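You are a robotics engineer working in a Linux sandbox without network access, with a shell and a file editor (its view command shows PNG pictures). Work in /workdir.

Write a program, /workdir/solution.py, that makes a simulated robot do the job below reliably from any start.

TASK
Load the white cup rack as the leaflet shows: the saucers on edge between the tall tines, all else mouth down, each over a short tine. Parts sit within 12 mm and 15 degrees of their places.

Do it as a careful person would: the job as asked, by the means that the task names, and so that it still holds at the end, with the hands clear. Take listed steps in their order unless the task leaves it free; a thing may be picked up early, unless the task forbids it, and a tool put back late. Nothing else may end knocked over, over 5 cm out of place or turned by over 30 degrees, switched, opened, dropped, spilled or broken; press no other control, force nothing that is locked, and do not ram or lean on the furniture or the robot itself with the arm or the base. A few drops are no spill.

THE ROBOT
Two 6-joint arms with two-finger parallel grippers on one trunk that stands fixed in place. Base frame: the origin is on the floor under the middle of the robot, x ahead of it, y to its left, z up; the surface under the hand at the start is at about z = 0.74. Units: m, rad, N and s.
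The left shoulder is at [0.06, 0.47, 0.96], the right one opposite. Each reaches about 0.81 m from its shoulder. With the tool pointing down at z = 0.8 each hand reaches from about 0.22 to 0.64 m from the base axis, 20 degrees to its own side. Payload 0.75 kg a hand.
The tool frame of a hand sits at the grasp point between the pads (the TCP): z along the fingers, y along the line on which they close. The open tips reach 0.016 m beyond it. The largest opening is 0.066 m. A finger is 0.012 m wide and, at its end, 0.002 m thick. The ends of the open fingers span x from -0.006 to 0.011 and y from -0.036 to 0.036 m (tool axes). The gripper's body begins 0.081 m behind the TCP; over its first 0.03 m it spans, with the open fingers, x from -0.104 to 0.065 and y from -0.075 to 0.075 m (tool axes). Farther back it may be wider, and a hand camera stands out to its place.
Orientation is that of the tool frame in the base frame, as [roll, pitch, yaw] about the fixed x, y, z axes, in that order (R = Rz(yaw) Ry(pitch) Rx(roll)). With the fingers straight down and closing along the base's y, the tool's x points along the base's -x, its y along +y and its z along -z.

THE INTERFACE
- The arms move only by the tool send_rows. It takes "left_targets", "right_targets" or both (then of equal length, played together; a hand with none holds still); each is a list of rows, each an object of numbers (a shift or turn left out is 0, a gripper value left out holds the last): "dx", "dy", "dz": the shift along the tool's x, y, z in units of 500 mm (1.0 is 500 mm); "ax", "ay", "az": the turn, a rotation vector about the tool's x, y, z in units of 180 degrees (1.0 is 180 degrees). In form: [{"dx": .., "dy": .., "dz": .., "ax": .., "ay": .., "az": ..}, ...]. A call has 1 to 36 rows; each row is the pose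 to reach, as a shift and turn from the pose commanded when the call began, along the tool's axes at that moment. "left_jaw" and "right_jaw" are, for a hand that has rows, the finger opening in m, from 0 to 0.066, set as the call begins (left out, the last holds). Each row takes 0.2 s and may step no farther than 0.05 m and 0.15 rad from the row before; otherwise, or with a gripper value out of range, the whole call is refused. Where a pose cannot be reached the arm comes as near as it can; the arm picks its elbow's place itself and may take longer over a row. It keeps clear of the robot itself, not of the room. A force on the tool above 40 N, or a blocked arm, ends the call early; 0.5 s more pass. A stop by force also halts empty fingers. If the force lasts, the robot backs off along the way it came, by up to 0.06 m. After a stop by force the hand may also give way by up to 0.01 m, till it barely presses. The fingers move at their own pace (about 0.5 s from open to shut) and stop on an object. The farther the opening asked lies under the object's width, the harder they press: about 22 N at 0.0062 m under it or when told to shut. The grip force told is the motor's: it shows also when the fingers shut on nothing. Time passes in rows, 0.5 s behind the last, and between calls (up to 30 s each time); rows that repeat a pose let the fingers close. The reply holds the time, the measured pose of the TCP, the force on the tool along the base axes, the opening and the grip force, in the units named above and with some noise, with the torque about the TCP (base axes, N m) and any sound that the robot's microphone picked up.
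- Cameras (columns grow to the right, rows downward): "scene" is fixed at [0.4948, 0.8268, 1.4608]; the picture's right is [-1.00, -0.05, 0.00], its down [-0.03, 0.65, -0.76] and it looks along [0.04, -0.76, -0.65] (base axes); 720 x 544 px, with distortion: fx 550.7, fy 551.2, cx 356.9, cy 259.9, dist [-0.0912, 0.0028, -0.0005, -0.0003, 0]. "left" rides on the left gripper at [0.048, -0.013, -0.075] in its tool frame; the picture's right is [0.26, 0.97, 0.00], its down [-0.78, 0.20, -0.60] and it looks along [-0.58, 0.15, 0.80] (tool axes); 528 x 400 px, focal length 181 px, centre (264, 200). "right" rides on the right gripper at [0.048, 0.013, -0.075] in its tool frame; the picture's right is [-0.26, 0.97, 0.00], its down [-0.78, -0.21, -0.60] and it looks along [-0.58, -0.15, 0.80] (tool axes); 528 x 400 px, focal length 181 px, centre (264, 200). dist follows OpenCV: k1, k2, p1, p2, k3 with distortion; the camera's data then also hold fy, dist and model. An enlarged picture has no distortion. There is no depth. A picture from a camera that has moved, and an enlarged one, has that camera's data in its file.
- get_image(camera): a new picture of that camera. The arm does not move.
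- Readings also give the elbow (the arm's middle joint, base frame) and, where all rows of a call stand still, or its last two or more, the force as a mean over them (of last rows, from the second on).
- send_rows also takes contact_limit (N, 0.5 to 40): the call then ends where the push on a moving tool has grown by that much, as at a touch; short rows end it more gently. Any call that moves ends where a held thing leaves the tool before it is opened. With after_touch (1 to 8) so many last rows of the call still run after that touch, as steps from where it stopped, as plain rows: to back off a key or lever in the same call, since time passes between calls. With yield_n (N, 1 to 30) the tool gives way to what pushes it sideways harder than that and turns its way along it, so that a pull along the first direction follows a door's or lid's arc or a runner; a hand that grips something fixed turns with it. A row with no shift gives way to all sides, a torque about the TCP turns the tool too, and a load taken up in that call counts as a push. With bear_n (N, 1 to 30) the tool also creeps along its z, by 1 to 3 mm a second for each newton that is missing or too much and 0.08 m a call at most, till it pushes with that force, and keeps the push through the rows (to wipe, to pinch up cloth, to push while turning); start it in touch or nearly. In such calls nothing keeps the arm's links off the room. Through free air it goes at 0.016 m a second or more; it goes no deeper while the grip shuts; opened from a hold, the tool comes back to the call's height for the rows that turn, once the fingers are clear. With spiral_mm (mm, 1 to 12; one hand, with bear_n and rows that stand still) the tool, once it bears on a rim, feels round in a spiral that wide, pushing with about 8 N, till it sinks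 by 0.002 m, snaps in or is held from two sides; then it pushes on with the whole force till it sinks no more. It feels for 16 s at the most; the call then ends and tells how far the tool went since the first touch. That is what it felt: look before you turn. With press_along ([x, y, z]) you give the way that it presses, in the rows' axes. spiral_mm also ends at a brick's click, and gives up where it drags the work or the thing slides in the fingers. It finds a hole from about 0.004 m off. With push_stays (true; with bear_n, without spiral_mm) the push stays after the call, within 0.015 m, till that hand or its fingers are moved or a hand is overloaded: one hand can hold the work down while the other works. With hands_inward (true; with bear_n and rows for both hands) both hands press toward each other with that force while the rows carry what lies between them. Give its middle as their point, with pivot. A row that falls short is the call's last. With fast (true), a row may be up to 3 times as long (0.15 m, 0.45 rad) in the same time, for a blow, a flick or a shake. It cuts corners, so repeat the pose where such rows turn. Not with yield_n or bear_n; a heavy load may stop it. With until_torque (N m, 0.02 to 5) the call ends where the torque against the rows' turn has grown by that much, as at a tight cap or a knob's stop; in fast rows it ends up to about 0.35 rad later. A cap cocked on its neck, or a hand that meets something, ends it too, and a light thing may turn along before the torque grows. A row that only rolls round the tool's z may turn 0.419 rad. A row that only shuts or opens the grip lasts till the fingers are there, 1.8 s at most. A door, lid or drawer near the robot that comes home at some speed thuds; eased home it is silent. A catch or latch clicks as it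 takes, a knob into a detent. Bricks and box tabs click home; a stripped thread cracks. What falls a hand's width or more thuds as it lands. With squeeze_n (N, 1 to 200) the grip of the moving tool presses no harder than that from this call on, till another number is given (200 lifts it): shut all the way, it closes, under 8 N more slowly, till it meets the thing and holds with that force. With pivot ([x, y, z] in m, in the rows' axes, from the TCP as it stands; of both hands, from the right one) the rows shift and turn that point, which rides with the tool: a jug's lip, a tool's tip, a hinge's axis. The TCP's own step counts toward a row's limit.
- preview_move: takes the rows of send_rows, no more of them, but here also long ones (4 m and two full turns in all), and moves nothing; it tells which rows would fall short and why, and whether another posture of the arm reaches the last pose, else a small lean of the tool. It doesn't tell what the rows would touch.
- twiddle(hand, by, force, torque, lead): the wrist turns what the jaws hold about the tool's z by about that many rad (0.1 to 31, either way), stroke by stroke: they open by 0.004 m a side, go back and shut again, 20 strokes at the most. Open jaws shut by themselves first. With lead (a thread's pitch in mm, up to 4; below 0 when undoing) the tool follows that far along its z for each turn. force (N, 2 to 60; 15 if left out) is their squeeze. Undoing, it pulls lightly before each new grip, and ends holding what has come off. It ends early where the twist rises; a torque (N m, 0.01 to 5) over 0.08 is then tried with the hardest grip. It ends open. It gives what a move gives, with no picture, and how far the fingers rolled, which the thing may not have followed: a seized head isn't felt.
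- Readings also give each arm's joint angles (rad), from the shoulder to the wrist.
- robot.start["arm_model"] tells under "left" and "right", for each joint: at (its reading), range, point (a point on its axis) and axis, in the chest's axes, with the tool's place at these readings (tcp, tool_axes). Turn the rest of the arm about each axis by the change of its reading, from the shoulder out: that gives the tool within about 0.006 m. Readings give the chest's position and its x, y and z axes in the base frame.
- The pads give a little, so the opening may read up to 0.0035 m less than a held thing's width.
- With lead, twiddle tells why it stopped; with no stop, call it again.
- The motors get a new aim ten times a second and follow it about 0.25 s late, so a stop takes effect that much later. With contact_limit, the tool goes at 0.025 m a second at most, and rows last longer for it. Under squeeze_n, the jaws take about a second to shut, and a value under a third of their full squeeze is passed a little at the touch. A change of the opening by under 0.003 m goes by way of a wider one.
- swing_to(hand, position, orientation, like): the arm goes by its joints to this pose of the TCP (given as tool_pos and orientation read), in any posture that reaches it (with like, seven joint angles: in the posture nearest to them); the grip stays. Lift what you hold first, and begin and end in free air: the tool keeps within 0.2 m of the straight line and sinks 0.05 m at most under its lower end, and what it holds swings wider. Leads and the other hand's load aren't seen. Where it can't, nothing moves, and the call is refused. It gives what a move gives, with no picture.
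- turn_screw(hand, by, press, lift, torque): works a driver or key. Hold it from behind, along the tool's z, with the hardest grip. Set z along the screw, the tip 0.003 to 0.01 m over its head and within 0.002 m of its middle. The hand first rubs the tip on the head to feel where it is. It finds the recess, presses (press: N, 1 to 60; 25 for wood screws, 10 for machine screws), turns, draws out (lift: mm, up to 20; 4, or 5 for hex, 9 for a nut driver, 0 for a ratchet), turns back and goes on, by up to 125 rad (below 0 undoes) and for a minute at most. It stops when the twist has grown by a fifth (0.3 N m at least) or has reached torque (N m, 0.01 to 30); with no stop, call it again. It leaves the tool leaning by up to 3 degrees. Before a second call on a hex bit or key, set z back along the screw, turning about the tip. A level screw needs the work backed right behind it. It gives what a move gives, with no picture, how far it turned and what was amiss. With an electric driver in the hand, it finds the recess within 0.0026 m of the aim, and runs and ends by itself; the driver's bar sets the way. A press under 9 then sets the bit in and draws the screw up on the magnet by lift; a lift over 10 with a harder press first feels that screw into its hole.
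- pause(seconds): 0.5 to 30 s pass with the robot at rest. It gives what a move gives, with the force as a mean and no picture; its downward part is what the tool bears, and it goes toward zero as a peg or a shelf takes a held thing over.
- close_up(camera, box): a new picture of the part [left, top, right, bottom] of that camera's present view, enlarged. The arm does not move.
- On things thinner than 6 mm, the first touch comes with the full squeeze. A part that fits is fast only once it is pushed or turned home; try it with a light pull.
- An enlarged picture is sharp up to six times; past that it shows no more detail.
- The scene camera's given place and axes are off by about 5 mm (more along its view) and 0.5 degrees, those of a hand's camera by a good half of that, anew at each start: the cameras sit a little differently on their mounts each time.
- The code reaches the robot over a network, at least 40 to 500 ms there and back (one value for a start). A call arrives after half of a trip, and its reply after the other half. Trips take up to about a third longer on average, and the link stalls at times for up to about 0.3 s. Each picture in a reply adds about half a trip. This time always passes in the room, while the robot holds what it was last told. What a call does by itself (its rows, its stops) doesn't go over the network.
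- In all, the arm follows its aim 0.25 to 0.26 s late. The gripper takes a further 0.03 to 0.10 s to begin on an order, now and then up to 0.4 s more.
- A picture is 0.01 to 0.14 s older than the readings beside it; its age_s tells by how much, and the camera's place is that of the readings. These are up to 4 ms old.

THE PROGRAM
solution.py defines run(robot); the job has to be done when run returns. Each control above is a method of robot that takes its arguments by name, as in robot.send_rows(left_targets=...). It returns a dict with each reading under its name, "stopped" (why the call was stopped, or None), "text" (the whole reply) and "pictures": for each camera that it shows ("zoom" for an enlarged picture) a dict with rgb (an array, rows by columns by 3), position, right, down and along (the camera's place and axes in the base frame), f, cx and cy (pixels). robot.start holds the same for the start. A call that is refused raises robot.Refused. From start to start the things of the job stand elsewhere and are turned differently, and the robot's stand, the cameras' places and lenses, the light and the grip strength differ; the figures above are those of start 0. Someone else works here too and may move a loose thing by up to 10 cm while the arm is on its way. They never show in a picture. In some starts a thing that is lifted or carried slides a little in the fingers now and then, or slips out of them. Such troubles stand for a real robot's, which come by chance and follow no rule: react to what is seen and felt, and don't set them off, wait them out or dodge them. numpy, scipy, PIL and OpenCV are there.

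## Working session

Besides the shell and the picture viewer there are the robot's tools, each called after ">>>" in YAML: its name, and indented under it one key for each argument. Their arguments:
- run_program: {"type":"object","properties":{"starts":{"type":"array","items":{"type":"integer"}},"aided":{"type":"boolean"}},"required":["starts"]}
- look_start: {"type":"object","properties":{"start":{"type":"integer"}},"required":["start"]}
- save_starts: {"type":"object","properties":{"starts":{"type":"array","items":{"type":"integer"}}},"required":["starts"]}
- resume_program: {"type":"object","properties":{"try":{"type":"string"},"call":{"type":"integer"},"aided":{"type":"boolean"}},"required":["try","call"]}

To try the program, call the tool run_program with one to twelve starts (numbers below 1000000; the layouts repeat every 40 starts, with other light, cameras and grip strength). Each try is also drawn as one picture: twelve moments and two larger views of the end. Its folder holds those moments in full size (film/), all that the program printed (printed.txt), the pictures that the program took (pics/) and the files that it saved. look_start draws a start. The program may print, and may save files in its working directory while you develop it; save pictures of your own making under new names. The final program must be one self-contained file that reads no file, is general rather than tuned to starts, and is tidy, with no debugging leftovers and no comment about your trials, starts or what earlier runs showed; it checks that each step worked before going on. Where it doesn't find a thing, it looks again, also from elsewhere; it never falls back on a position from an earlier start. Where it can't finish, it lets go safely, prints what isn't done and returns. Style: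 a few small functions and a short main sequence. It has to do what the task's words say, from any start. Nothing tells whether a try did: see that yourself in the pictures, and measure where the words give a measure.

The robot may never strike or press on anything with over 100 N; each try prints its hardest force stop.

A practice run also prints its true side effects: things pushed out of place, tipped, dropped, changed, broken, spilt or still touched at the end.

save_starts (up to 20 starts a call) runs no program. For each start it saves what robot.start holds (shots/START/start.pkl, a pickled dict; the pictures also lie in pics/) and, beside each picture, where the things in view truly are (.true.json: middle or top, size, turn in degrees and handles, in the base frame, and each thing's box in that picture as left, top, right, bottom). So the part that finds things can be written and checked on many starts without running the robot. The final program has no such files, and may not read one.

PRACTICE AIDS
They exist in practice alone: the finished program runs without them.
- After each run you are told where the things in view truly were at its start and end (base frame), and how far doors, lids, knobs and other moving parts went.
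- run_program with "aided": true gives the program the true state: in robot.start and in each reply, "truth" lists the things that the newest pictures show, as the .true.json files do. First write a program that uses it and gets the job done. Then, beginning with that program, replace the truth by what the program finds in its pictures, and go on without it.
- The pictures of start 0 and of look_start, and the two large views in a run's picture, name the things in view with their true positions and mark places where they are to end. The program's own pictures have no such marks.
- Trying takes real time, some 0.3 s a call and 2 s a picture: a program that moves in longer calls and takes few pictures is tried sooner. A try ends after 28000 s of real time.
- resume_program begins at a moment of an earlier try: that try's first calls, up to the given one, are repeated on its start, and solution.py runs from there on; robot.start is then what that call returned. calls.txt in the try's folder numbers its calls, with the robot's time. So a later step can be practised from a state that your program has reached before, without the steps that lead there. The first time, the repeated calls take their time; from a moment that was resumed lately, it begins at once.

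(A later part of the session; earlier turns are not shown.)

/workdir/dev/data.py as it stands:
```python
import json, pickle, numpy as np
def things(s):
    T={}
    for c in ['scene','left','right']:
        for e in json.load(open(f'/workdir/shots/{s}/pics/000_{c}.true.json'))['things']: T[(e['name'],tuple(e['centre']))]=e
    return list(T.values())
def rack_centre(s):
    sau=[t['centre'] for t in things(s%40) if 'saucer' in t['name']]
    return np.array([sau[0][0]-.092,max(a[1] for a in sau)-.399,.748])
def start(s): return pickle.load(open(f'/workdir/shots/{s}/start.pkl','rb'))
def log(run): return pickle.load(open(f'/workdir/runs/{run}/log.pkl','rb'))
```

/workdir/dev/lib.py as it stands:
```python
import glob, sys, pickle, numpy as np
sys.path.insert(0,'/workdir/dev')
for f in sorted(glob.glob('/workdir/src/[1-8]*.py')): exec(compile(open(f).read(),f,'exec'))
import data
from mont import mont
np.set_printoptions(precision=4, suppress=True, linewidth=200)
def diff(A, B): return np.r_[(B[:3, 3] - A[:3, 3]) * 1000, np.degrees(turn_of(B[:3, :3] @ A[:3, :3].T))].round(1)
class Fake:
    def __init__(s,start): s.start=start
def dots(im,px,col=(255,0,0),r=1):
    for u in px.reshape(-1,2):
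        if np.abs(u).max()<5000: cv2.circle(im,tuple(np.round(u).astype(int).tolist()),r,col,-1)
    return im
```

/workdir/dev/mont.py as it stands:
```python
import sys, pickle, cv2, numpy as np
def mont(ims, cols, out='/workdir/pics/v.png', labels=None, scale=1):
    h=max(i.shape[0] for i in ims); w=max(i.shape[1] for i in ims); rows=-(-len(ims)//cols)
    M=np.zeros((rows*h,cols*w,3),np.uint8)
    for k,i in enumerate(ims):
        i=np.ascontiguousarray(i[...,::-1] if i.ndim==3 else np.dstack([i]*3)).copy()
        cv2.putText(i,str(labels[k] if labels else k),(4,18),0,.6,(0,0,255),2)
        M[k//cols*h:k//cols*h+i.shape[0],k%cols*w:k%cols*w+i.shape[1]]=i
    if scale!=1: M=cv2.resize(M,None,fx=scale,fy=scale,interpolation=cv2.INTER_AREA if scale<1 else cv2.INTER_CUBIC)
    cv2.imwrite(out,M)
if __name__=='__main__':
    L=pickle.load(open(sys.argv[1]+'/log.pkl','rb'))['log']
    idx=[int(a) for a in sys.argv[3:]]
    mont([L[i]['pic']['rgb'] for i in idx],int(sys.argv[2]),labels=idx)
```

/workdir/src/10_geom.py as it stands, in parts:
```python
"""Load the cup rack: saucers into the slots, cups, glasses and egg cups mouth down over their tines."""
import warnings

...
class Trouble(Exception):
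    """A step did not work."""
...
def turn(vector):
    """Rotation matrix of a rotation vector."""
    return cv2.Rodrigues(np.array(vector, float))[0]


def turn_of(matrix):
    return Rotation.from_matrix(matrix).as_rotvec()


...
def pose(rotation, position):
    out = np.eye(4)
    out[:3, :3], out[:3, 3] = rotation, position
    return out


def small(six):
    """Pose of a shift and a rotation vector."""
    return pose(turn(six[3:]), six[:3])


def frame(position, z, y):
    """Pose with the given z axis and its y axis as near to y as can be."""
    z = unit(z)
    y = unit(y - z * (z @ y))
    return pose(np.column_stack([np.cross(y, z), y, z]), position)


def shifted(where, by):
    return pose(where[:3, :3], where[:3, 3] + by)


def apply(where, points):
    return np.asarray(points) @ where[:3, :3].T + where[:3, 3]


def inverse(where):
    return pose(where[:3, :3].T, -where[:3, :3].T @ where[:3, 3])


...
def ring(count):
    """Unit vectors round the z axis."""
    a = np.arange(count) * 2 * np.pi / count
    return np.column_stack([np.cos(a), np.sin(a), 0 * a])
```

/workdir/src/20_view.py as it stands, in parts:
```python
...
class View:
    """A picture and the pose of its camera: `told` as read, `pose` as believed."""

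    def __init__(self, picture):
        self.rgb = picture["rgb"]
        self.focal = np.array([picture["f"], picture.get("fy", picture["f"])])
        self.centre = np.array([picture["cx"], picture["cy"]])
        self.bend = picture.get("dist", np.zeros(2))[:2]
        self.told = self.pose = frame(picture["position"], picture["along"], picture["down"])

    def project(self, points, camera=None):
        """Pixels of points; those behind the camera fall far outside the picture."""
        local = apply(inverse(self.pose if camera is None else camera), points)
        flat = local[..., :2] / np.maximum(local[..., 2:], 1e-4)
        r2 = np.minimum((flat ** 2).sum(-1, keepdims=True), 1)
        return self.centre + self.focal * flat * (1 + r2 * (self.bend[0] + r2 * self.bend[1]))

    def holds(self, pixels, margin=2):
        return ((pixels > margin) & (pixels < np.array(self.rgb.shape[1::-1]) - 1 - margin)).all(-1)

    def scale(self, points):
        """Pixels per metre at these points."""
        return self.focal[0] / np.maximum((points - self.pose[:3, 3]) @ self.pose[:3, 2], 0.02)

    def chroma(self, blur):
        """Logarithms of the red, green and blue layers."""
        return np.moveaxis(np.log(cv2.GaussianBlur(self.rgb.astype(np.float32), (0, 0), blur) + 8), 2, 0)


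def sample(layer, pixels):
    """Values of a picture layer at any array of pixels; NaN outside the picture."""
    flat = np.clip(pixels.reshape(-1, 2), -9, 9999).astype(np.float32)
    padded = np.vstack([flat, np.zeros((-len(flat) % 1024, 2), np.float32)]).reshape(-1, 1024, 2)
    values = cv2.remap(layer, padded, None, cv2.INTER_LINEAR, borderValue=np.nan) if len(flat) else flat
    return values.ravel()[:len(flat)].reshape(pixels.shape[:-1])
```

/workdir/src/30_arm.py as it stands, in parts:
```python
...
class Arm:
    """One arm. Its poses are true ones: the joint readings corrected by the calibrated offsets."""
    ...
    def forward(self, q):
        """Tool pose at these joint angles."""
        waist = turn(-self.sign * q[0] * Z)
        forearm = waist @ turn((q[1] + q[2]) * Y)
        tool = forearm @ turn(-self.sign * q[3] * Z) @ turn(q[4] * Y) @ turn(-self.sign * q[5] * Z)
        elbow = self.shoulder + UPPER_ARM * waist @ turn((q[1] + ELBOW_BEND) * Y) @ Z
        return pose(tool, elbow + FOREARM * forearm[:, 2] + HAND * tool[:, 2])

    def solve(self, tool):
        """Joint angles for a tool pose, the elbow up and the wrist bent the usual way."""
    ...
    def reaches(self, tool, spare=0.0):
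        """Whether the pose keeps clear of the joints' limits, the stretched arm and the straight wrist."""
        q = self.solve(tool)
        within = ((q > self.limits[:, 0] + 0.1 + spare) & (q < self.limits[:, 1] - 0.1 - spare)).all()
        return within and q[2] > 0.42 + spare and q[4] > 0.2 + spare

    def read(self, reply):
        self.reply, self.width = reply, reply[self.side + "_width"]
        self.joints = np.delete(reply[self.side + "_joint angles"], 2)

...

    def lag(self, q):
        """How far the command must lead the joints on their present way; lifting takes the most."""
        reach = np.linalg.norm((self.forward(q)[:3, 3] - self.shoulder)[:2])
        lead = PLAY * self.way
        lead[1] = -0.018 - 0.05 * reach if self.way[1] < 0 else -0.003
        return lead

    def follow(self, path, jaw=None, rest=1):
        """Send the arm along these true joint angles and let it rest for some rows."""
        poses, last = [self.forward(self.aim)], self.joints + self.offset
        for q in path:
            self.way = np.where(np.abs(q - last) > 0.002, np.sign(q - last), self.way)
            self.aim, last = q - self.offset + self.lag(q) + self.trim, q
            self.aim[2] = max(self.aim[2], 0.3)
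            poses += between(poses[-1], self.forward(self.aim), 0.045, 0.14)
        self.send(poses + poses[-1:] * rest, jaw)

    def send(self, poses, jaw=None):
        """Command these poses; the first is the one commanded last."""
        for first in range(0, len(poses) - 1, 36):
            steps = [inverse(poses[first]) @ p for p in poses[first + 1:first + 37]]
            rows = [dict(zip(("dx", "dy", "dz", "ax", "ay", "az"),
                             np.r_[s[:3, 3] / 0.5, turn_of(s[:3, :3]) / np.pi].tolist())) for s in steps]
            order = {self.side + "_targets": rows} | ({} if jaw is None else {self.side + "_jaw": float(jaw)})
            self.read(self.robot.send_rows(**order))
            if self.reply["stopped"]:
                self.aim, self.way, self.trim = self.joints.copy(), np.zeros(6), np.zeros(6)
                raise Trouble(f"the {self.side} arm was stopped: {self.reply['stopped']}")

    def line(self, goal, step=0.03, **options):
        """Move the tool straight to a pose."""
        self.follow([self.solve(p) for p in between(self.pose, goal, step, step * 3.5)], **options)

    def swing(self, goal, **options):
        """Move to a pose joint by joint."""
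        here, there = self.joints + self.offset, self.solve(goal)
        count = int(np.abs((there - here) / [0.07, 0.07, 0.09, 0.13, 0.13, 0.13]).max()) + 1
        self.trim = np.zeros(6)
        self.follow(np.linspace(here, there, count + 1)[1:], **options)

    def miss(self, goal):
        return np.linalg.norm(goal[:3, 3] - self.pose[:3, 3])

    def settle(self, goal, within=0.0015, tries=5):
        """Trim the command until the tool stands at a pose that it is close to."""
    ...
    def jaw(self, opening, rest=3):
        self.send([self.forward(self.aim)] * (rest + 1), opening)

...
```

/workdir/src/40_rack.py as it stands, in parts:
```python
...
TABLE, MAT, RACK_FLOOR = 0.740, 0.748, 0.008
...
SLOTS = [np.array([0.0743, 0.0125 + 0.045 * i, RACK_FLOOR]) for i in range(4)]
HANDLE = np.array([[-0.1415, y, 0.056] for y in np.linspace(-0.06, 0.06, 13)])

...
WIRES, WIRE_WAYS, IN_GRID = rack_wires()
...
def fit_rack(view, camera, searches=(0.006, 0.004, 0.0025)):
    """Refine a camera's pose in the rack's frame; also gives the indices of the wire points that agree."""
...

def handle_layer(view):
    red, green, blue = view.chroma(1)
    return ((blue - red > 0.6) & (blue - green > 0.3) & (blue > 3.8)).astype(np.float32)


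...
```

```bash
cd /workdir && python3 - <<'E'
s=open('src/40_rack.py').read()
i=s.index('def handle_layer')
s=s[:i]+'''def handle_blobs(view):
    """Pixels of the largest blue patches, one of which may be the rack's handle."""
    red, green, blue = view.chroma(0.7)
    mask = (blue - red > 0.6) & (blue - green > 0.3) & (blue > 3.8)
    count, labels, stats, _ = cv2.connectedComponentsWithStats(mask.astype(np.uint8))
    largest = 1 + np.argsort(-stats[1:, cv2.CC_STAT_AREA])[:3]
    return [np.argwhere(labels == i)[:, ::-1] for i in largest if stats[i, cv2.CC_STAT_AREA] > 40]


def rack_by_handle(view, blob):
    """Rough pose of the rack if this patch is its handle, else None."""
    points = view.on_plane(blob, MAT + HANDLE[2])
    _, _, (along, across) = np.linalg.svd(points[:, :2] - points[:, :2].mean(0), full_matrices=False)
    span = points[:, :2] @ along
    if not 0.1 < np.ptp(span) < 0.19:
        return None
    middle = along * (span.min() + span.max()) / 2 + across * np.median(points[:, :2] @ across)
    return frame(np.r_[middle, MAT + HANDLE[2]], Z, np.r_[along * np.sign(along[1]), 0]) @ pose(np.eye(3), -HANDLE)


def lock_rack(view):
    """The camera's pose in the rack's frame, sought round the handle; and how many wire points agree."""
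    lines = cv2.morphologyEx(view.rgb.min(2), cv2.MORPH_TOPHAT, np.ones((9, 9), np.uint8)).clip(0, 80)
    lines = lines.astype(np.float32)
    lines = cv2.GaussianBlur(lines, (0, 0), 1.0) - 0.8 * cv2.GaussianBlur(lines, (0, 0), 5)
    steps = np.linspace(-1, 1, 9)
    trials = np.stack(np.meshgrid(steps, steps, steps, steps), -1).reshape(-1, 4) * [0.1, 0.1, 0.06, 0.12]
    spins, fits = Rotation.from_rotvec(trials[:, :3]).as_matrix(), [(None, [])]
    for rack in (rack_by_handle(view, blob) for blob in handle_blobs(view)):
        if rack is None:
            continue
        camera = inverse(rack) @ view.pose
        seen = (WIRES[::5] - HANDLE) @ spins + (HANDLE - camera[:3, 3]) * (1 + trials[:, 3, None, None])
        score = np.nansum(sample(lines, view.project(seen, pose(camera[:3, :3], 0))), 1)
        for best in np.argsort(-score)[:3]:
            place = HANDLE + spins[best] @ (camera[:3, 3] - HANDLE) * (1 + trials[best, 3])
            fits.append(fit_rack(view, pose(spins[best] @ camera[:3, :3], place), (0.008, 0.006, 0.004, 0.0025)))
    camera, agreed = max(fits, key=lambda fit: len(fit[1]))
    return camera, len(agreed)
'''
s=s.replace("HANDLE = np.array([[-0.1415, y, 0.056] for y in np.linspace(-0.06, 0.06, 13)])","HANDLE = np.array([-0.1415, 0, 0.056])")
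open('src/40_rack.py','w').write(s)
s=open('src/20_view.py').read()
s=s.replace('''    """A picture and the pose of its camera: `told` as read, `pose` as believed."""''','''    """A hand camera's picture and its pose: `told` as read, `pose` as believed."""''')
s=s.replace('''        self.focal = np.array([picture["f"], picture.get("fy", picture["f"])])
        self.centre = np.array([picture["cx"], picture["cy"]])
        self.bend = picture.get("dist", np.zeros(2))[:2]
''','''        self.focal, self.centre = picture["f"], np.array([picture["cx"], picture["cy"]])
''')
s=s.replace('''        flat = local[..., :2] / np.maximum(local[..., 2:], 1e-4)
        r2 = np.minimum((flat ** 2).sum(-1, keepdims=True), 1)
        return self.centre + self.focal * flat * (1 + r2 * (self.bend[0] + r2 * self.bend[1]))
''','''        return self.centre + self.focal * local[..., :2] / np.maximum(local[..., 2:], 1e-4)

    def on_plane(self, pixels, height):
        """Where the rays of these pixels meet a level plane."""
        rays = np.column_stack([(pixels - self.centre) / self.focal, np.ones(len(pixels))]) @ self.pose[:3, :3].T
        return self.pose[:3, 3] + rays * (height - self.pose[2, 3]) / np.minimum(rays[:, 2:], -1e-3)
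''')
s=s.replace("self.focal[0] /","self.focal /")
open('src/20_view.py','w').write(s)
E
python3 -c "
import sys; sys.path.insert(0,'dev')
import data
for s in range(0,40,4):
    S=data.start(s); print([(k,p['f'],p['cx'],p['cy'],'dist' in p,p['rgb'].shape) for k,p in S['pictures'].items() if k!='scene'])
"
cat > dev/t10.py <<'E'
from lib import *
import time
P=pickle.load(open('dev/poses3.pkl','rb'))
Ls={r:data.log(r)['log'] for r in ('007_start0','007_start1')}
t=time.time()
for run,i,R,c,ok in P:
    if i>43: continue
    v=View(Ls[run][i]['pic'])
    h=v.project(HANDLE+np.outer([-.068,.068],Y),c)
    if not (v.holds(h).all() and h[:,1].max()<145): continue
    c2,n=lock_rack(v)
    print(run[-1],i,len(ok),n,None if c2 is None else diff(c,c2),[None if r is None else diff(R,r)[[0,1,5]] for r in (rack_by_handle(v,b) for b in handle_blobs(v))])
print(time.time()-t)
E
export OMP_NUM_THREADS=1 OPENBLAS_NUM_THREADS=1; python3 dev/t10.py
```

```text
[('right', 180.8, 264.0, 200.0, False, (400, 528, 3)), ('left', 180.8, 264.0, 200.0, False, (400, 528, 3))]
[('right', 180.8, 264.0, 200.0, False, (400, 528, 3)), ('left', 180.8, 264.0, 200.0, False, (400, 528, 3))]
[('right', 180.8, 264.0, 200.0, False, (400, 528, 3)), ('left', 180.8, 264.0, 200.0, False, (400, 528, 3))]
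[('right', 180.8, 264.0, 200.0, False, (400, 528, 3)), ('left', 180.8, 264.0, 200.0, False, (400, 528, 3))]
[('right', 180.8, 264.0, 200.0, False, (400, 528, 3)), ('left', 180.8, 264.0, 200.0, False, (400, 528, 3))]
[('right', 180.8, 264.0, 200.0, False, (400, 528, 3)), ('left', 180.8, 264.0, 200.0, False, (400, 528, 3))]
[('right', 180.8, 264.0, 200.0, False, (400, 528, 3)), ('left', 180.8, 264.0, 200.0, False, (400, 528, 3))]
[('right', 180.8, 264.0, 200.0, False, (400, 528, 3)), ('left', 180.8, 264.0, 200.0, False, (400, 528, 3))]
[('right', 180.8, 264.0, 200.0, False, (400, 528, 3)), ('left', 180.8, 264.0, 200.0, False, (400, 528, 3))]
[('right', 180.8, 264.0, 200.0, False, (400, 528, 3)), ('left', 180.8, 264.0, 200.0, False, (400, 528, 3))]
0 3 602 599 [ 0.  0. -0.  0. -0. -0.] [array([-3.5, 22.9, -0.9])]
0 5 761 763 [ 0.1 -0.  -0.1 -0.   0.  -0. ] [array([-4.7,  4.9, -4.2]), None]
0 8 736 734 [-0.  -0.1  0.1  0.   0.   0. ] [array([ 0.4, 16. , -2.2])]
0 10 705 613 [16.3 -0.3  0.1  0.  -0.   0. ] [array([-10.4,  -4.3,  -1.6])]
0 14 706 712 [-0.   0.1  0.  -0.   0.  -0. ] [array([ 1.2, 12.1, -2.1])]
0 16 505 515 [-0.1  0.   0.2 -0.   0.   0. ] [array([ 3.1, 26.6, -0.2]), None]
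0 18 585 587 [-0.  0. -0.  0. -0.  0.] [array([-4.1, -0.1,  0.4])]
0 19 576 581 [ 0.1  0.  -0.3 -0.  -0.  -0. ] [array([-7.6,  2.5, -0.4])]
0 22 579 594 [ 0.7 44.6  0.3  0.1  0.2  0. ] [array([ 10. , -24.3,  -5.2])]
0 25 703 709 [-0.  0.  0.  0.  0. -0.] [array([  7.6, -14.8,  -5.1])]
0 27 546 0 None [None]
0 36 592 594 [ 0.1 -0.1 -0.4  0.  -0.   0. ] [array([  3.1, -14.6,  -3.5])]
0 38 709 0 None [None]
0 41 802 810 [ 0.   0.   0.1 -0.   0.  -0. ] [array([-0.3,  0.6, -2.1])]
1 3 711 712 [ 0.  -0.1  0.1  0.   0.  -0. ] [array([-0.3,  9.1,  1. ]), None]
1 10 598 599 [ 0. -0. -0. -0.  0.  0.] [array([ 3.6, 19.3, -0.1])]
1 15 631 639 [ 0.  -0.1  0.1  0.   0.   0. ] [array([-1.6, 20.7,  1.7]), None]
1 17 619 623 [-0.1 -0.   0.   0.  -0.   0. ] [array([-6.1, 28.3,  1. ])]
1 24 800 803 [-0.  -0.  -0.1  0.  -0.  -0. ] [array([21.9, 41.7, -3.6])]
1 26 702 706 [-0.2  0.1  0.1 -0.  -0.  -0. ] [array([-11.2,  41.3,   2.6]), None]
1 34 683 676 [-0.4 46.3  0.4 -0.1 -0.  -0. ] [None, array([-1.2, 31.7, -1.2])]
1 38 941 942 [-0.1 -0.1 -0.   0.  -0.  -0. ] [array([-16. ,  38.4,   2.4])]
1 43 765 776 [ 0.1  0.1  0.1 -0.   0.  -0. ] [array([ 8.8, 42.4, -0.1])]
18.936890602111816
```

```bash
cd /workdir && cat > dev/t11.py <<'E'
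from lib import *
L=data.log('007_start0')['log']
ims=[]
for i in (27,38,10):
    v=View(L[i]['pic']); im=v.rgb.copy(); ims.append(im.copy())
    for b in handle_blobs(v): im[b[:,1],b[:,0]]=(255,0,0); print(i,len(b),np.median(v.rgb[b[:,1],b[:,0]],0))
    ims.append(im)
mont(ims[::2]+ims[1::2],3)
E
python3 dev/t11.py
```

```text
27 160 [ 72.  106.5 156.5]
38 51 [ 44.  62. 100.]
10 2956 [ 33.  89. 192.]
```

View /workdir/pics/v.png

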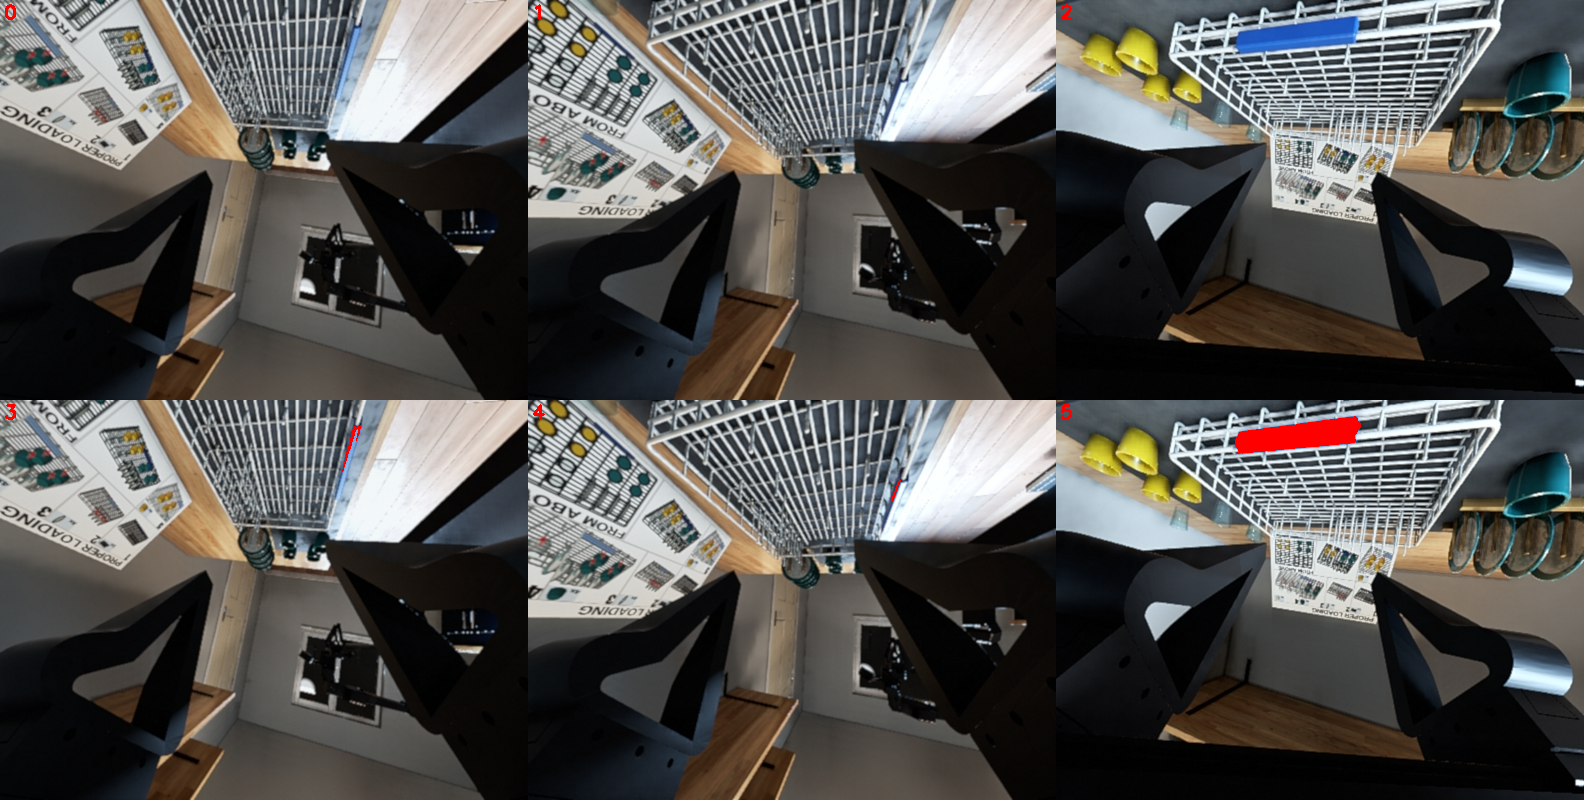

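```bash
cd /workdir && python3 - <<'E'
s=open('src/30_arm.py').read()
i=s.index('    def swing(self'); j=s.index('    def miss(')
s=s[:i]+'''    def swing(self, goal):
        """Go to a pose through free air; this also puts the record of the commanded pose right."""
        q = self.solve(goal)
        self.way, self.trim = np.sign(q - self.joints - self.offset), np.zeros(6)
        aim = self.lead(q)
        told = self.forward(aim)
        try:
            self.read(self.robot.swing_to(
                hand=self.side, position=told[:3, 3].tolist(), like=np.insert(aim, 2, 0).tolist(),
                orientation=Rotation.from_matrix(told[:3, :3]).as_euler("xyz").tolist()))
        except self.robot.Refused as refusal:
            raise Trouble(f"the {self.side} arm cannot swing there: {refusal}")
        self.aim = aim
        self.check()

    def look(self, box=None):
        """A picture of the hand's camera, or an enlarged part of it."""
        if box is None:
            view = View(self.robot.get_image(camera=self.side)["pictures"][self.side])
        else:
            view = View(self.robot.close_up(camera=self.side, box=box)["pictures"]["zoom"])
        view.pose = self.camera(view)
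        return view

'''+s[j:]
s=s.replace('''    def lag(self, q):
        """How far the command must lead the joints on their present way; lifting takes the most."""
''','''    def lead(self, q):
        """The command that brings the joints to q: it leads them on their present way, most when lifting."""
''').replace('''        return lead
''','''        return np.maximum(q - self.offset + lead + self.trim, [-9, -9, 0.3, -9, -9, -9])
''').replace('''            self.aim, last = q - self.offset + self.lag(q) + self.trim, q
            self.aim[2] = max(self.aim[2], 0.3)
''','''            self.aim, last = self.lead(q), q
''').replace('''            if self.reply["stopped"]:
                self.aim, self.way, self.trim = self.joints.copy(), np.zeros(6), np.zeros(6)
                raise Trouble(f"the {self.side} arm was stopped: {self.reply['stopped']}")
''','''            self.check()

    def check(self):
        if self.reply["stopped"]:
            self.aim, self.way, self.trim = self.joints.copy(), np.zeros(6), np.zeros(6)
            raise Trouble(f"the {self.side} arm was stopped: {self.reply['stopped']}")
''')
open('src/30_arm.py','w').write(s)
E
cat > src/50_calib.py <<'E'

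# ---------------------------------------------------------------- calibration

MARKS = np.array([[x, y, 0.02] for x in (-0.12, 0.12) for y in (-0.16, 0.16)])
DOUBT = np.r_[[0.05] * 6, 0.003, 0.003, 0.008, [0.006] * 3]  # of the joints' offsets and the camera's mount


def park(arm):
    arm.swing(frame([0.3, arm.sign * 0.47, 1.08], -Z, Y))


def gazes(arm, target, distances, slopes):
    """Reachable tool poses, well above the table, from which the camera has a free view of a point."""
    poses = []
    for distance, slope, around, side in product(distances, np.radians(slopes), ring(12), ring(12)):
        back = around * np.cos(slope) + Z * np.sin(slope)
        across = np.cross(Z, around) * side[0] + np.cross(back, np.cross(Z, around)) * side[1]
        tool = frame(target, -back, across) @ small([0, 0, 0, 0, 0.1, 0]) @ pose(np.eye(3), [-0.048, 0, 0.075])
        tool = shifted(tool, back * distance)
        if tool[2, 3] > 0.97 and arm.reaches(tool, 0.1) and arm.solve(tool)[4] < 1.8:
            poses.append(tool)
    return poses


def most_varied(arm, poses, count):
    """Some of the poses, as far apart in their joint angles as can be."""
    joints = np.array([arm.solve(p) for p in poses])
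    joints /= joints.std(0) + 0.05
    chosen = [np.linalg.norm(joints - joints.mean(0), axis=1).argmin()]
    while len(chosen) < count:
        chosen.append(np.linalg.norm(joints[:, None] - joints[chosen], axis=2).min(1).argmax())
    return sorted((poses[i] for i in chosen), key=lambda p: arm.solve(p)[5])


def fit_arms(arms, rack, sights):
    """Fit both arms' offsets, their cameras' mounts and the rack's place to (arm, view, camera in rack) sights."""
    def unpack(x):
        own = {arm: (d[:6], arm.told_mount @ small(d[6:])) for arm, d in zip(arms, x[:24].reshape(2, 12) * DOUBT)}
        return own, pose(turn(x[27] * Z), [x[24], x[25], MAT + 0.003 * x[26]])

    def misses(x):
        own, place = unpack(x)
        return np.array([apply(inverse(place) @ arm.camera(view, *own[arm]) @ inverse(camera), MARKS) - MARKS
                         for arm, view, camera in sights]) * 1000

    x = np.r_[np.zeros(24), rack[:2, 3], 0, turn_of(rack[:3, :3])[2]]
    for tolerance in (8, 3, 1.5):
        x = least_squares(lambda x: np.r_[misses(x).ravel(), 0.7 * x[:24], x[26]], x, loss="cauchy",
                          f_scale=tolerance, x_scale="jac", max_nfev=12).x
    own, rack = unpack(x)
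    for arm in arms:
        arm.offset, arm.mount = own[arm]
    return rack, np.abs(misses(x)).max((1, 2))


def find_rack(arm):
    """Look for the rack from one place after another; gives its pose."""
    for x, y, z in ((0.36, 0.15, 1.08), (0.45, 0.22, 1.05), (0.3, 0.05, 1.05), (0.4, 0.4, 1.15)):
        arm.swing(frame([x, arm.sign * y, z], -Z, Y))
        view = arm.look()
        camera, agreed = lock_rack(view)
        if agreed > 250:
            rack = view.pose @ inverse(camera)
            return pose(turn(turn_of(rack[:3, :3])[2] * Z), np.r_[rack[:2, 3], MAT])
    raise Trouble("the rack was not found")


def calibrate(arms):
    """Learn how the arms truly stand by looking at the rack from many sides; gives the rack's pose."""
    views = []
    for arm in arms:
        rack = find_rack(arm)
        for tool in most_varied(arm, gazes(arm, apply(rack, [-0.04, 0, 0]), (0.3, 0.38, 0.46), (35, 50, 65, 80)), 12):
            arm.swing(tool)
            views.append((arm, arm.look()))
        park(arm)
    locks = [lock_rack(view) for _, view in views]
    rack, misses = fit_arms(arms, rack, [(*v, camera) for v, (camera, agreed) in zip(views, locks) if agreed > 250])
    print("first", [a for _, a in locks], misses.round(1))
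    fits = [fit_rack(view, inverse(rack) @ arm.camera(view)) for arm, view in views]
    sights = [(*v, camera) for v, (camera, agreed) in zip(views, fits) if len(agreed) > 250]
    rack, misses = fit_arms(arms, rack, sights)
    print("second", [len(a) for _, a in fits], misses.round(1))
    return rack, sights
E
sed -i 's/^import warnings$/import warnings\nfrom itertools import product/' src/10_geom.py
cat > dev/mk.sh <<'E'
#!/bin/bash
# usage: mk.sh experiment.py  -> solution.py = src modules + recorder + experiment
cd /workdir; cat src/[1-8]*.py dev/rec.py "$@" > solution.py; python3 -m py_compile solution.py && wc -l solution.py
E
chmod +x dev/mk.sh
cat > dev/rec.py <<'E'

# ---- development recorder
import builtins, io, pickle, time, traceback
np.set_printoptions(precision=4, suppress=True, linewidth=200)
OUT = io.StringIO(); LOG = []; KEEP = {}
def print(*a): builtins.print(*a, file=OUT)
def diff(A, B): return np.r_[(B[:3, 3] - A[:3, 3]) * 1000, np.degrees(turn_of(B[:3, :3] @ A[:3, :3].T))].round(1)
class Rec:
    def __init__(s, robot): s.r, s.start, s.Refused, s.n, s.truth, s.t = robot, robot.start, robot.Refused, 0, None, 0
    def __getattr__(s, name):
        def call(**kw):
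            out = getattr(s.r, name)(**kw); s.n += 1
            if out.get('pictures'): s.truth = out.get('truth')
            s.t = out.get('t', s.t)
            LOG.append((name, {k: v for k, v in kw.items() if 'targets' not in k}, out)); return out
        return call
def recorded(main):
    def run(robot):
        try: main(Rec(robot))
        except Exception: print(traceback.format_exc())
        open('out.txt', 'w').write(OUT.getvalue())
        pickle.dump(dict(log=LOG, start=robot.start, keep=KEEP), open('log.pkl', 'wb'))
    return run
E
cat > dev/e5.py <<'E'
@recorded
def run(robot):
    arms = L, R = Arm(robot, 'left'), Arm(robot, 'right')
    for a in arms: park(a)
    t = time.time()
    rack, sights = calibrate(arms)
    print('time', time.time() - t, robot.t, robot.n)
    print(rack[:3, 3], turn_of(rack[:3, :3]))
    for a in arms: print(np.degrees(a.offset).round(2), diff(np.eye(4), inverse(a.told_mount) @ a.mount))
    KEEP.update(rack=rack, cal={a.side: (a.offset, a.mount, a.told_mount) for a in arms}, sights=[(a.side, v.told, c) for a, v, c in sights], n=robot.n)
    # pictures of the right gripper from the left camera
    L.swing(frame([.4, .12, 1.02], -Y, -X))
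    for k, y in enumerate((Y, X + Y, X, X - Y)):
        G = frame([.4, -.08, .99], -Z, y)
        R.swing(G); print('swung', diff(G, R.pose)); R.settle(G); print('settled', diff(G, R.pose))
        L.look(); KEEP[k] = (robot.n - 1, R.pose, R.width)
    R.jaw(0); L.look(); KEEP[4] = (robot.n - 1, R.pose, R.width); R.look()
E
dev/mk.sh dev/e5.py
```

```text
486 solution.py
```

>>> run_program:
  starts: [0,1]
  aided: true

```text
start 0: the program ran to its end; ended at 139 s after 84 calls; force stops 0; side effects: none; picture: runs/009_start0/film.png
truly, at the start (base frame, m): espresso saucer middle [0.62, 0.449, 0.808], turned -90.0 degrees; espresso saucer middle [0.62, 0.403, 0.808], turned -90.0 degrees; espresso saucer middle [0.62, 0.357, 0.808], turned -90.0 degrees; espresso saucer middle [0.62, 0.311, 0.808], turned -90.0 degrees; espresso cup middle [0.505, 0.43, 0.775], turned -90.0 degrees; espresso cup middle [0.505, 0.335, 0.775], turned -90.0 degrees; espresso cup middle [0.413, 0.43, 0.775], turned -90.0 degrees; espresso cup middle [0.393, 0.352, 0.775], turned 76.0 degrees; shot glass middle [0.657, -0.191, 0.778], turned 22.0 degrees; shot glass middle [0.779, -0.284, 0.76], turned 104.0 degrees; shot glass middle [0.573, -0.225, 0.778], turned -90.0 degrees; shot glass middle [0.629, -0.446, 0.77], turned 159.0 degrees; egg cup middle [0.488, -0.23, 0.77], turned -90.0 degrees; egg cup middle [0.488, -0.322, 0.77], turned -90.0 degrees; egg cup middle [0.406, -0.23, 0.77], turned -90.0 degrees; egg cup middle [0.406, -0.322, 0.77], turned -90.0 degrees
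truly, at the end (base frame, m): espresso saucer middle [0.62, 0.449, 0.808], turned -90.0 degrees; espresso saucer middle [0.62, 0.403, 0.808], turned -90.0 degrees; espresso saucer middle [0.62, 0.357, 0.808], turned -90.0 degrees; espresso saucer middle [0.62, 0.311, 0.808], turned -90.0 degrees; espresso cup middle [0.505, 0.43, 0.775], turned -90.0 degrees; espresso cup middle [0.505, 0.335, 0.775], turned -90.0 degrees; espresso cup middle [0.413, 0.43, 0.775], turned -90.0 degrees; espresso cup middle [0.393, 0.352, 0.775], turned 76.0 degrees; shot glass middle [0.657, -0.191, 0.778], turned 22.0 degrees; shot glass middle [0.779, -0.284, 0.76], turned 104.0 degrees; shot glass middle [0.573, -0.225, 0.778], turned -90.0 degrees; shot glass middle [0.629, -0.446, 0.77], turned 159.0 degrees; egg cup middle [0.488, -0.23, 0.77], turned -90.0 degrees; egg cup middle [0.488, -0.322, 0.77], turned -90.0 degrees; egg cup middle [0.406, -0.23, 0.77], turned -90.0 degrees; egg cup middle [0.406, -0.322, 0.77], turned -90.0 degrees

start 1: the program ran to its end; ended at 145 s after 89 calls; force stops 0; side effects: none; picture: runs/009_start1/film.png
truly, at the start (base frame, m): espresso saucer middle [0.52, 0.399, 0.808], turned -90.0 degrees; espresso saucer middle [0.52, 0.353, 0.808], turned -90.0 degrees; espresso saucer middle [0.52, 0.307, 0.808], turned -90.0 degrees; espresso saucer middle [0.52, 0.261, 0.808], turned -90.0 degrees; espresso cup middle [0.405, 0.38, 0.775], turned -90.0 degrees; espresso cup middle [0.405, 0.285, 0.775], turned -90.0 degrees; espresso cup middle [0.313, 0.38, 0.775], turned -90.0 degrees; espresso cup middle [0.313, 0.285, 0.775], turned -90.0 degrees; shot glass middle [0.604, -0.433, 0.778], turned -67.0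 degrees; shot glass middle [0.498, -0.509, 0.76], turned 13.0 degrees; shot glass middle [0.567, -0.246, 0.778], turned 74.0 degrees; shot glass middle [0.701, -0.287, 0.77], turned -108.0 degrees; egg cup middle [0.388, -0.28, 0.77], turned -90.0 degrees; egg cup middle [0.388, -0.372, 0.77], turned -90.0 degrees; egg cup middle [0.307, -0.263, 0.77], turned -86.0 degrees; egg cup middle [0.316, -0.366, 0.77], turned -5.0 degrees
truly, at the end (base frame, m): espresso saucer middle [0.52, 0.399, 0.808], turned -90.0 degrees; espresso saucer middle [0.52, 0.353, 0.808], turned -90.0 degrees; espresso saucer middle [0.52, 0.307, 0.808], turned -90.0 degrees; espresso saucer middle [0.52, 0.261, 0.808], turned -90.0 degrees; espresso cup middle [0.405, 0.38, 0.775], turned -90.0 degrees; espresso cup middle [0.313, 0.285, 0.775], turned -90.0 degrees; shot glass middle [0.604, -0.433, 0.778], turned -67.0 degrees; shot glass middle [0.498, -0.509, 0.76], turned 13.0 degrees; shot glass middle [0.567, -0.246, 0.778], turned 74.0 degrees; shot glass middle [0.701, -0.287, 0.77], turned -108.0 degrees; egg cup middle [0.388, -0.28, 0.77], turned -90.0 degrees; egg cup middle [0.388, -0.372, 0.77], turned -90.0 degrees; egg cup middle [0.307, -0.263, 0.77], turned -86.0 degrees; egg cup middle [0.316, -0.366, 0.77], turned -5.0 degrees; cup rack middle [0.428, 0.0, 0.793], turned -90.0 degrees; grey work board middle [0.43, 0.0, 0.786], turned -90.0 degrees
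```

```bash
cd /workdir && cat runs/009_start0/out.txt runs/009_start1/out.txt; cat >> dev/lib.py <<'E'
def pics(run):
    """(index, picture) of a recorded run"""
    D=data.log(run); return D,[(i,list(o['pictures'].values())[0]) for i,(n,k,o) in enumerate(D['log']) if o.get('pictures')]
def arms_of(D):
    A={s:Arm(Fake(D['start']),s) for s in ('left','right')}
    for s,a in A.items(): a.offset,a.mount,a.told_mount=D['keep']['cal'][s]
    return A
E
cd dev; python3 -c "
from lib import *
D,P=pics('009_start0'); mont([p['rgb'] for i,p in P[-6:]],3)"
```

```text
first [653, 792, 547, 706, 753, 667, 822, 670, 424, 215, 666, 577, 777, 741, 700, 0, 668, 692, 420, 867, 766, 656, 17, 505] [ 2.4  1.9  0.7  1.5  0.7  1.5  0.9  0.9 16.1  1.2  1.   0.6  0.5  1.2  0.8  1.1 16.1  0.8  1.   1.3  1.3]
second [652, 793, 539, 704, 745, 667, 812, 669, 461, 494, 669, 571, 774, 738, 693, 726, 669, 680, 441, 868, 764, 652, 675, 501] [2.3 1.8 0.7 1.4 0.7 1.4 0.9 0.9 2.1 1.  1.  1.  0.6 0.4 1.3 1.3 0.7 1.1 0.9 0.6 0.9 1.5 1.7 1.3]
time 83.43080258369446 78.2 56
[0.5321 0.0436 0.7475] [ 0.      0.     -0.0122]
[ 0.98  0.3  -0.31 -0.66 -1.74  2.26] [-1.4  2.2 -6.2 -0.4  0.2  0.2]
[-0.21  0.34 -0.1  -1.5   1.02 -0.37] [-1.   3.1  0.2 -0.4 -0.1 -0. ]
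swung [-1.6  0.1 -3.7 -0.3  0.4 -0.1]
settled [ 0.  -0.8  0.7 -0.4 -0.2  0.3]
swung [-0.6  1.2 -2.2  0.   0.1  0.1]
settled [ 0.8 -0.   3.3  0.2 -0.3  0.2]
swung [-0.6  1.2 -2.2  0.   0.1  0.3]
settled [-0.5  0.1  0.9 -0.2 -0.  -0. ]
swung [-0.9  1.7 -1.7  0.2 -0.1 -0.6]
settled [-1.9 -0.7 -4.2 -0.7  0.4 -0.2]
first [712, 725, 673, 670, 712, 716, 799, 390, 900, 252, 775, 668, 768, 787, 0, 0, 813, 721, 866, 551, 471, 542, 890, 638] [ 1.4  0.8  0.8  0.8  1.   1.3  0.6 16.3  0.5 12.1  0.9  0.7  1.4  1.1  2.1  1.5  0.7  2.1 16.9 17.4  0.7  1.8]
second [707, 722, 666, 664, 715, 709, 793, 424, 900, 603, 774, 664, 773, 787, 885, 766, 808, 716, 846, 544, 520, 626, 895, 632] [1.5 0.6 0.9 0.9 0.9 1.3 0.6 1.1 0.7 0.8 1.  0.4 1.8 1.5 0.6 1.4 1.8 1.5 0.7 0.8 0.9 1.7 0.7 1.7]
time 86.68760991096497 78.5 60
[ 0.4273 -0.0019  0.7489] [ 0.      0.     -0.0014]
[ 0.32  0.22 -0.45  0.22  0.49 -0.67] [ 0.7 -0.3  5.9 -0.3 -0.2 -0.1]
[ 1.42  0.3   0.03 -4.62  0.75  1.85] [-2.3  0.3  3.5 -0.  -0.2 -0.1]
swung [-0.8  1.  -3.6 -0.2  0.3 -0. ]
settled [ 0.3  0.3  0.6 -0.1 -0.4 -0. ]
swung [-1.1 -0.2 -2.1 -0.2  0.4  0.1]
settled [-0.5 -0.2 -0.3 -0.2  0.3 -0. ]
swung [-0.  -0.5 -2.  -0.3  0.2  0.1]
settled [-0.5  0.5 -1.  -0.1 -0.1  0.1]
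swung [-4.3  8.7 18.2  4.4 -0.4  0.2]
settled [-73.2  30.   13.4   5.3  15.4  25.8]
```

View /workdir/pics/v.png

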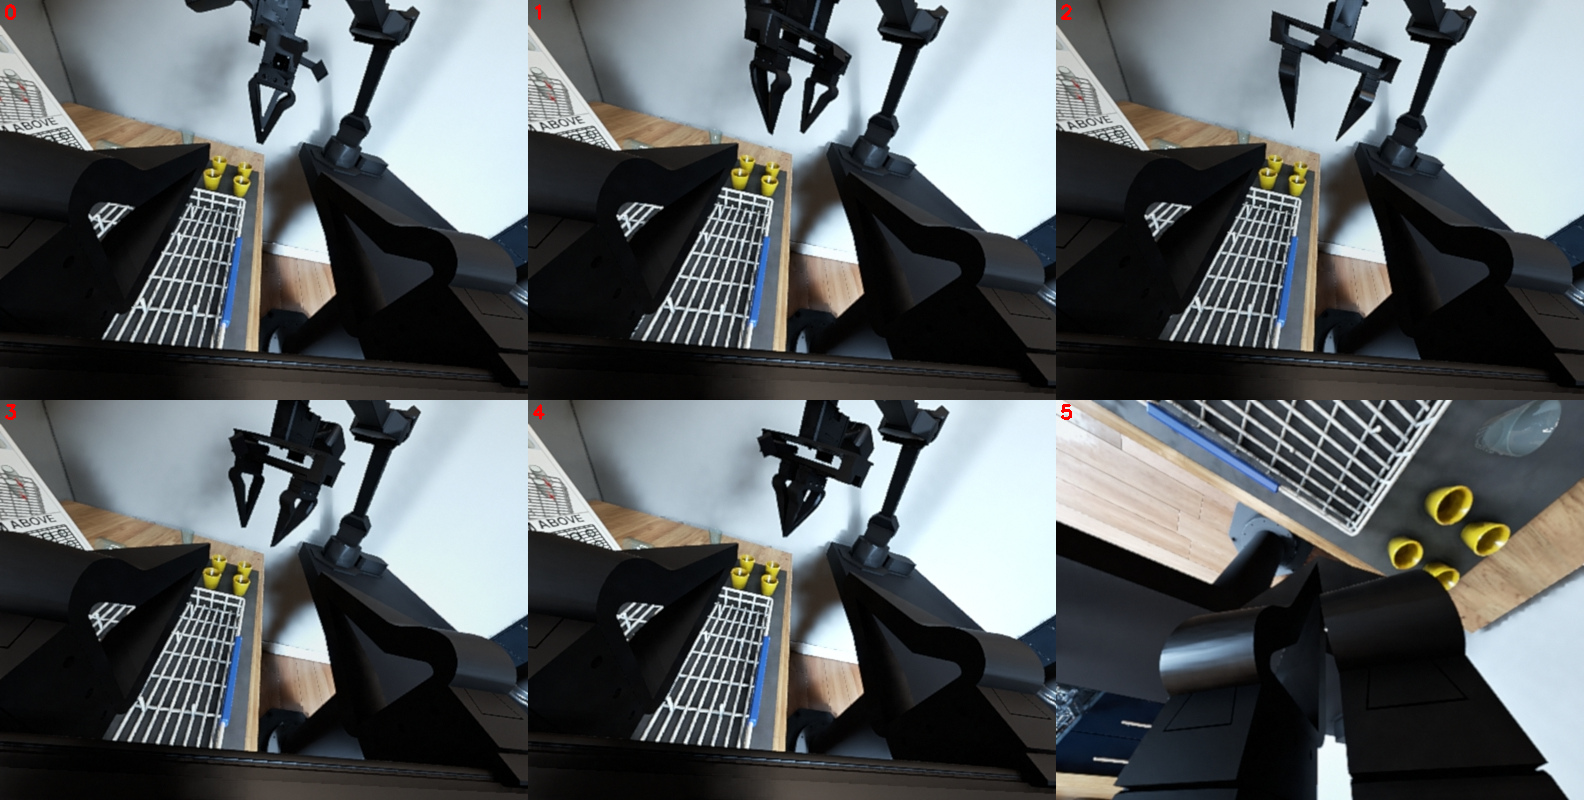

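```bash
cd /workdir/dev && python3 -c "
from lib import *
D=data.log('009_start1')
for n,k,o in D['log'][-14:]:
    if n!='get_image': print(n,k.get('like'),np.array(o['right_joint angles']),o['right_force'],o['stopped'], [l for l in o['text'].split('\n') if not l.startswith(('left','right','chest','t:'))])
"
cat > t12.py <<'E'
from lib import *
D=data.log('009_start0'); A=arms_of(D); K=D['keep']; ims=[]
for k in (0,2):
    i,T,w=K[k]; v=View(D['log'][i][2]['pictures']['left']); v.pose=A['left'].camera(v)
    # rectify on the plane through the tool axis facing the camera
    a=np.arange(-130,130,.4)/1000; z=np.arange(-230,40,.4)/1000
    G=np.zeros((len(z),len(a),3)); G[...,2]=z[:,None]
    if k==0: G[...,0]=a; G[...,1]=.035*np.sign(T[:3,1]@Y)
    else: G[...,1]=a
    im=cv2.remap(v.rgb,v.project(apply(T,G)).astype(np.float32),None,cv2.INTER_CUBIC); im=(255*(im/255.)**.5).astype(np.uint8)
    for m in range(-120,130,20): cv2.line(im,(int((m+130)/.4),0),(int((m+130)/.4),999),(255,0,0) if m==0 else (0,160,0),1)
    for m in range(-220,40,20): cv2.line(im,(0,int((m+230)/.4)),(999,int((m+230)/.4)),(255,0,0) if m==0 else (0,160,0),1)
    ims.append(im)
mont(ims,2)
E
python3 t12.py
```

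```text
send_rows None [0.829 0.59  0.    0.916 0.079 1.616 2.393] [-2.9, -3.4, -8.0] None []
send_rows None [0.831 0.59  0.    0.915 0.079 1.614 2.393] [16.6, 17.4, 5.5] None []
send_rows None [0.831 0.59  0.    0.929 0.079 1.604 2.393] [18.0, 19.1, 6.4] None []
swing_to [0.8260316589439863, 0.5454996409817596, 0.0, 0.9216303046044403, 0.08555909346610308, 1.6116493955730975, -3.1104715558297182] [ 0.829  0.552  0.     0.932 -3.016 -1.602  0.035] [-7.1, -6.7, -3.0] None []
send_rows None [ 0.817  0.553  0.     0.932 -3.016 -1.625  0.061] [0.4, 1.4, 2.1] None []
send_rows None [ 0.843  0.56   0.     0.927 -1.26  -0.298 -1.091] [-9.4, -12.6, 0.7] None []
send_rows None [ 0.864  0.583  0.     0.913 -2.74  -1.768 -0.29 ] [-4.4, -5.1, -0.7] None []
send_rows None [ 0.871  0.625  0.     0.836 -2.787 -1.82  -0.379] [-15.3, -19.4, -8.5] None []
send_rows None [ 0.885  0.628  0.     0.841 -2.815 -1.824 -0.319] [0.0, -0.6, -2.2] None []
send_rows None [ 0.885  0.628  0.     0.845 -2.817 -1.826 -0.316] [5.7, 5.4, 2.9] None []
```

View /workdir/pics/v.png

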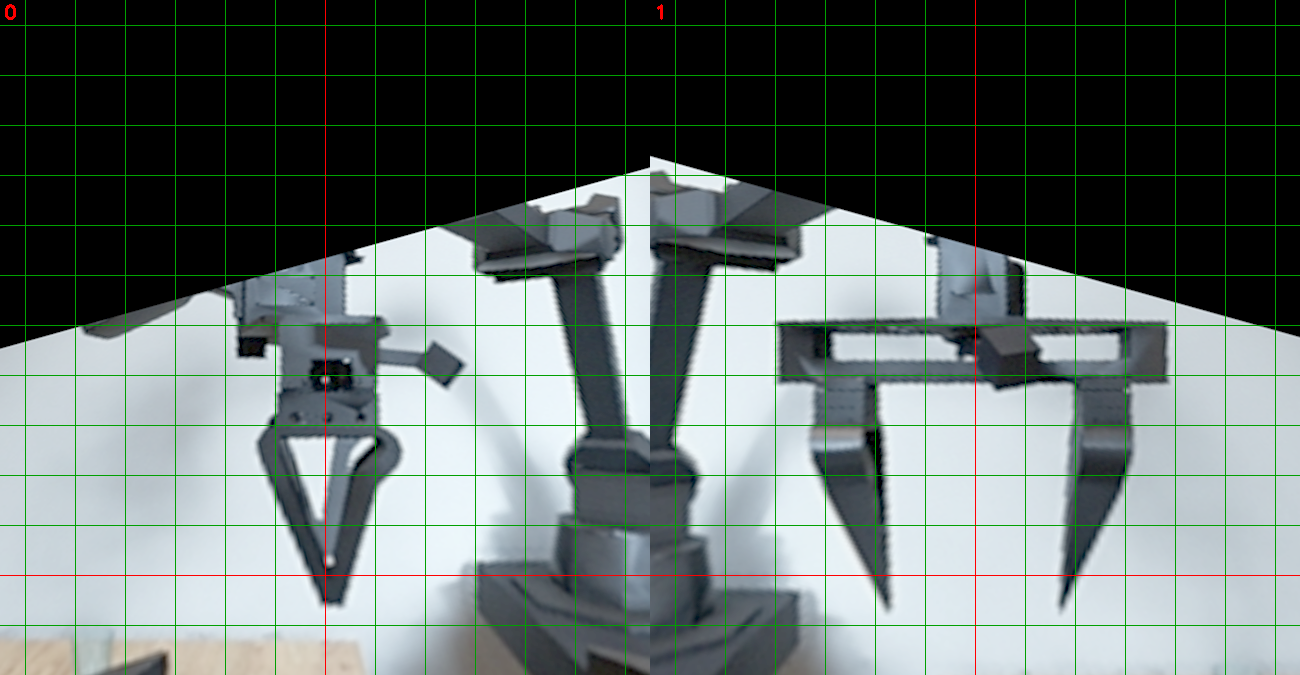

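```bash
cd /workdir && python3 dev/mont.py runs/006_start0 3 17 19 21 23 25 27; python3 -c "
import sys; sys.path.insert(0,'dev')
import data, collections
c=collections.defaultdict(list)
for s in range(40): c[tuple(data.rack_centre(s)[:2].round(3).tolist())].append(s)
for k in sorted(c): print(k,c[k])"
```

```text
(0.428, -0.05) [7, 8, 21, 29, 32, 36]
(0.428, 0.0) [1, 9, 16]
(0.428, 0.05) [4, 18, 26]
(0.478, -0.1) [34, 35]
(0.478, -0.05) [6, 12, 13]
(0.478, 0.0) [11, 30, 38, 39]
(0.478, 0.05) [19, 20, 25, 27, 37]
(0.528, -0.1) [2, 14]
(0.528, -0.05) [3, 15, 17, 22, 23, 28, 31]
(0.528, 0.0) [10]
(0.528, 0.05) [0, 5, 33]
(0.578, 0.0) [24]
```

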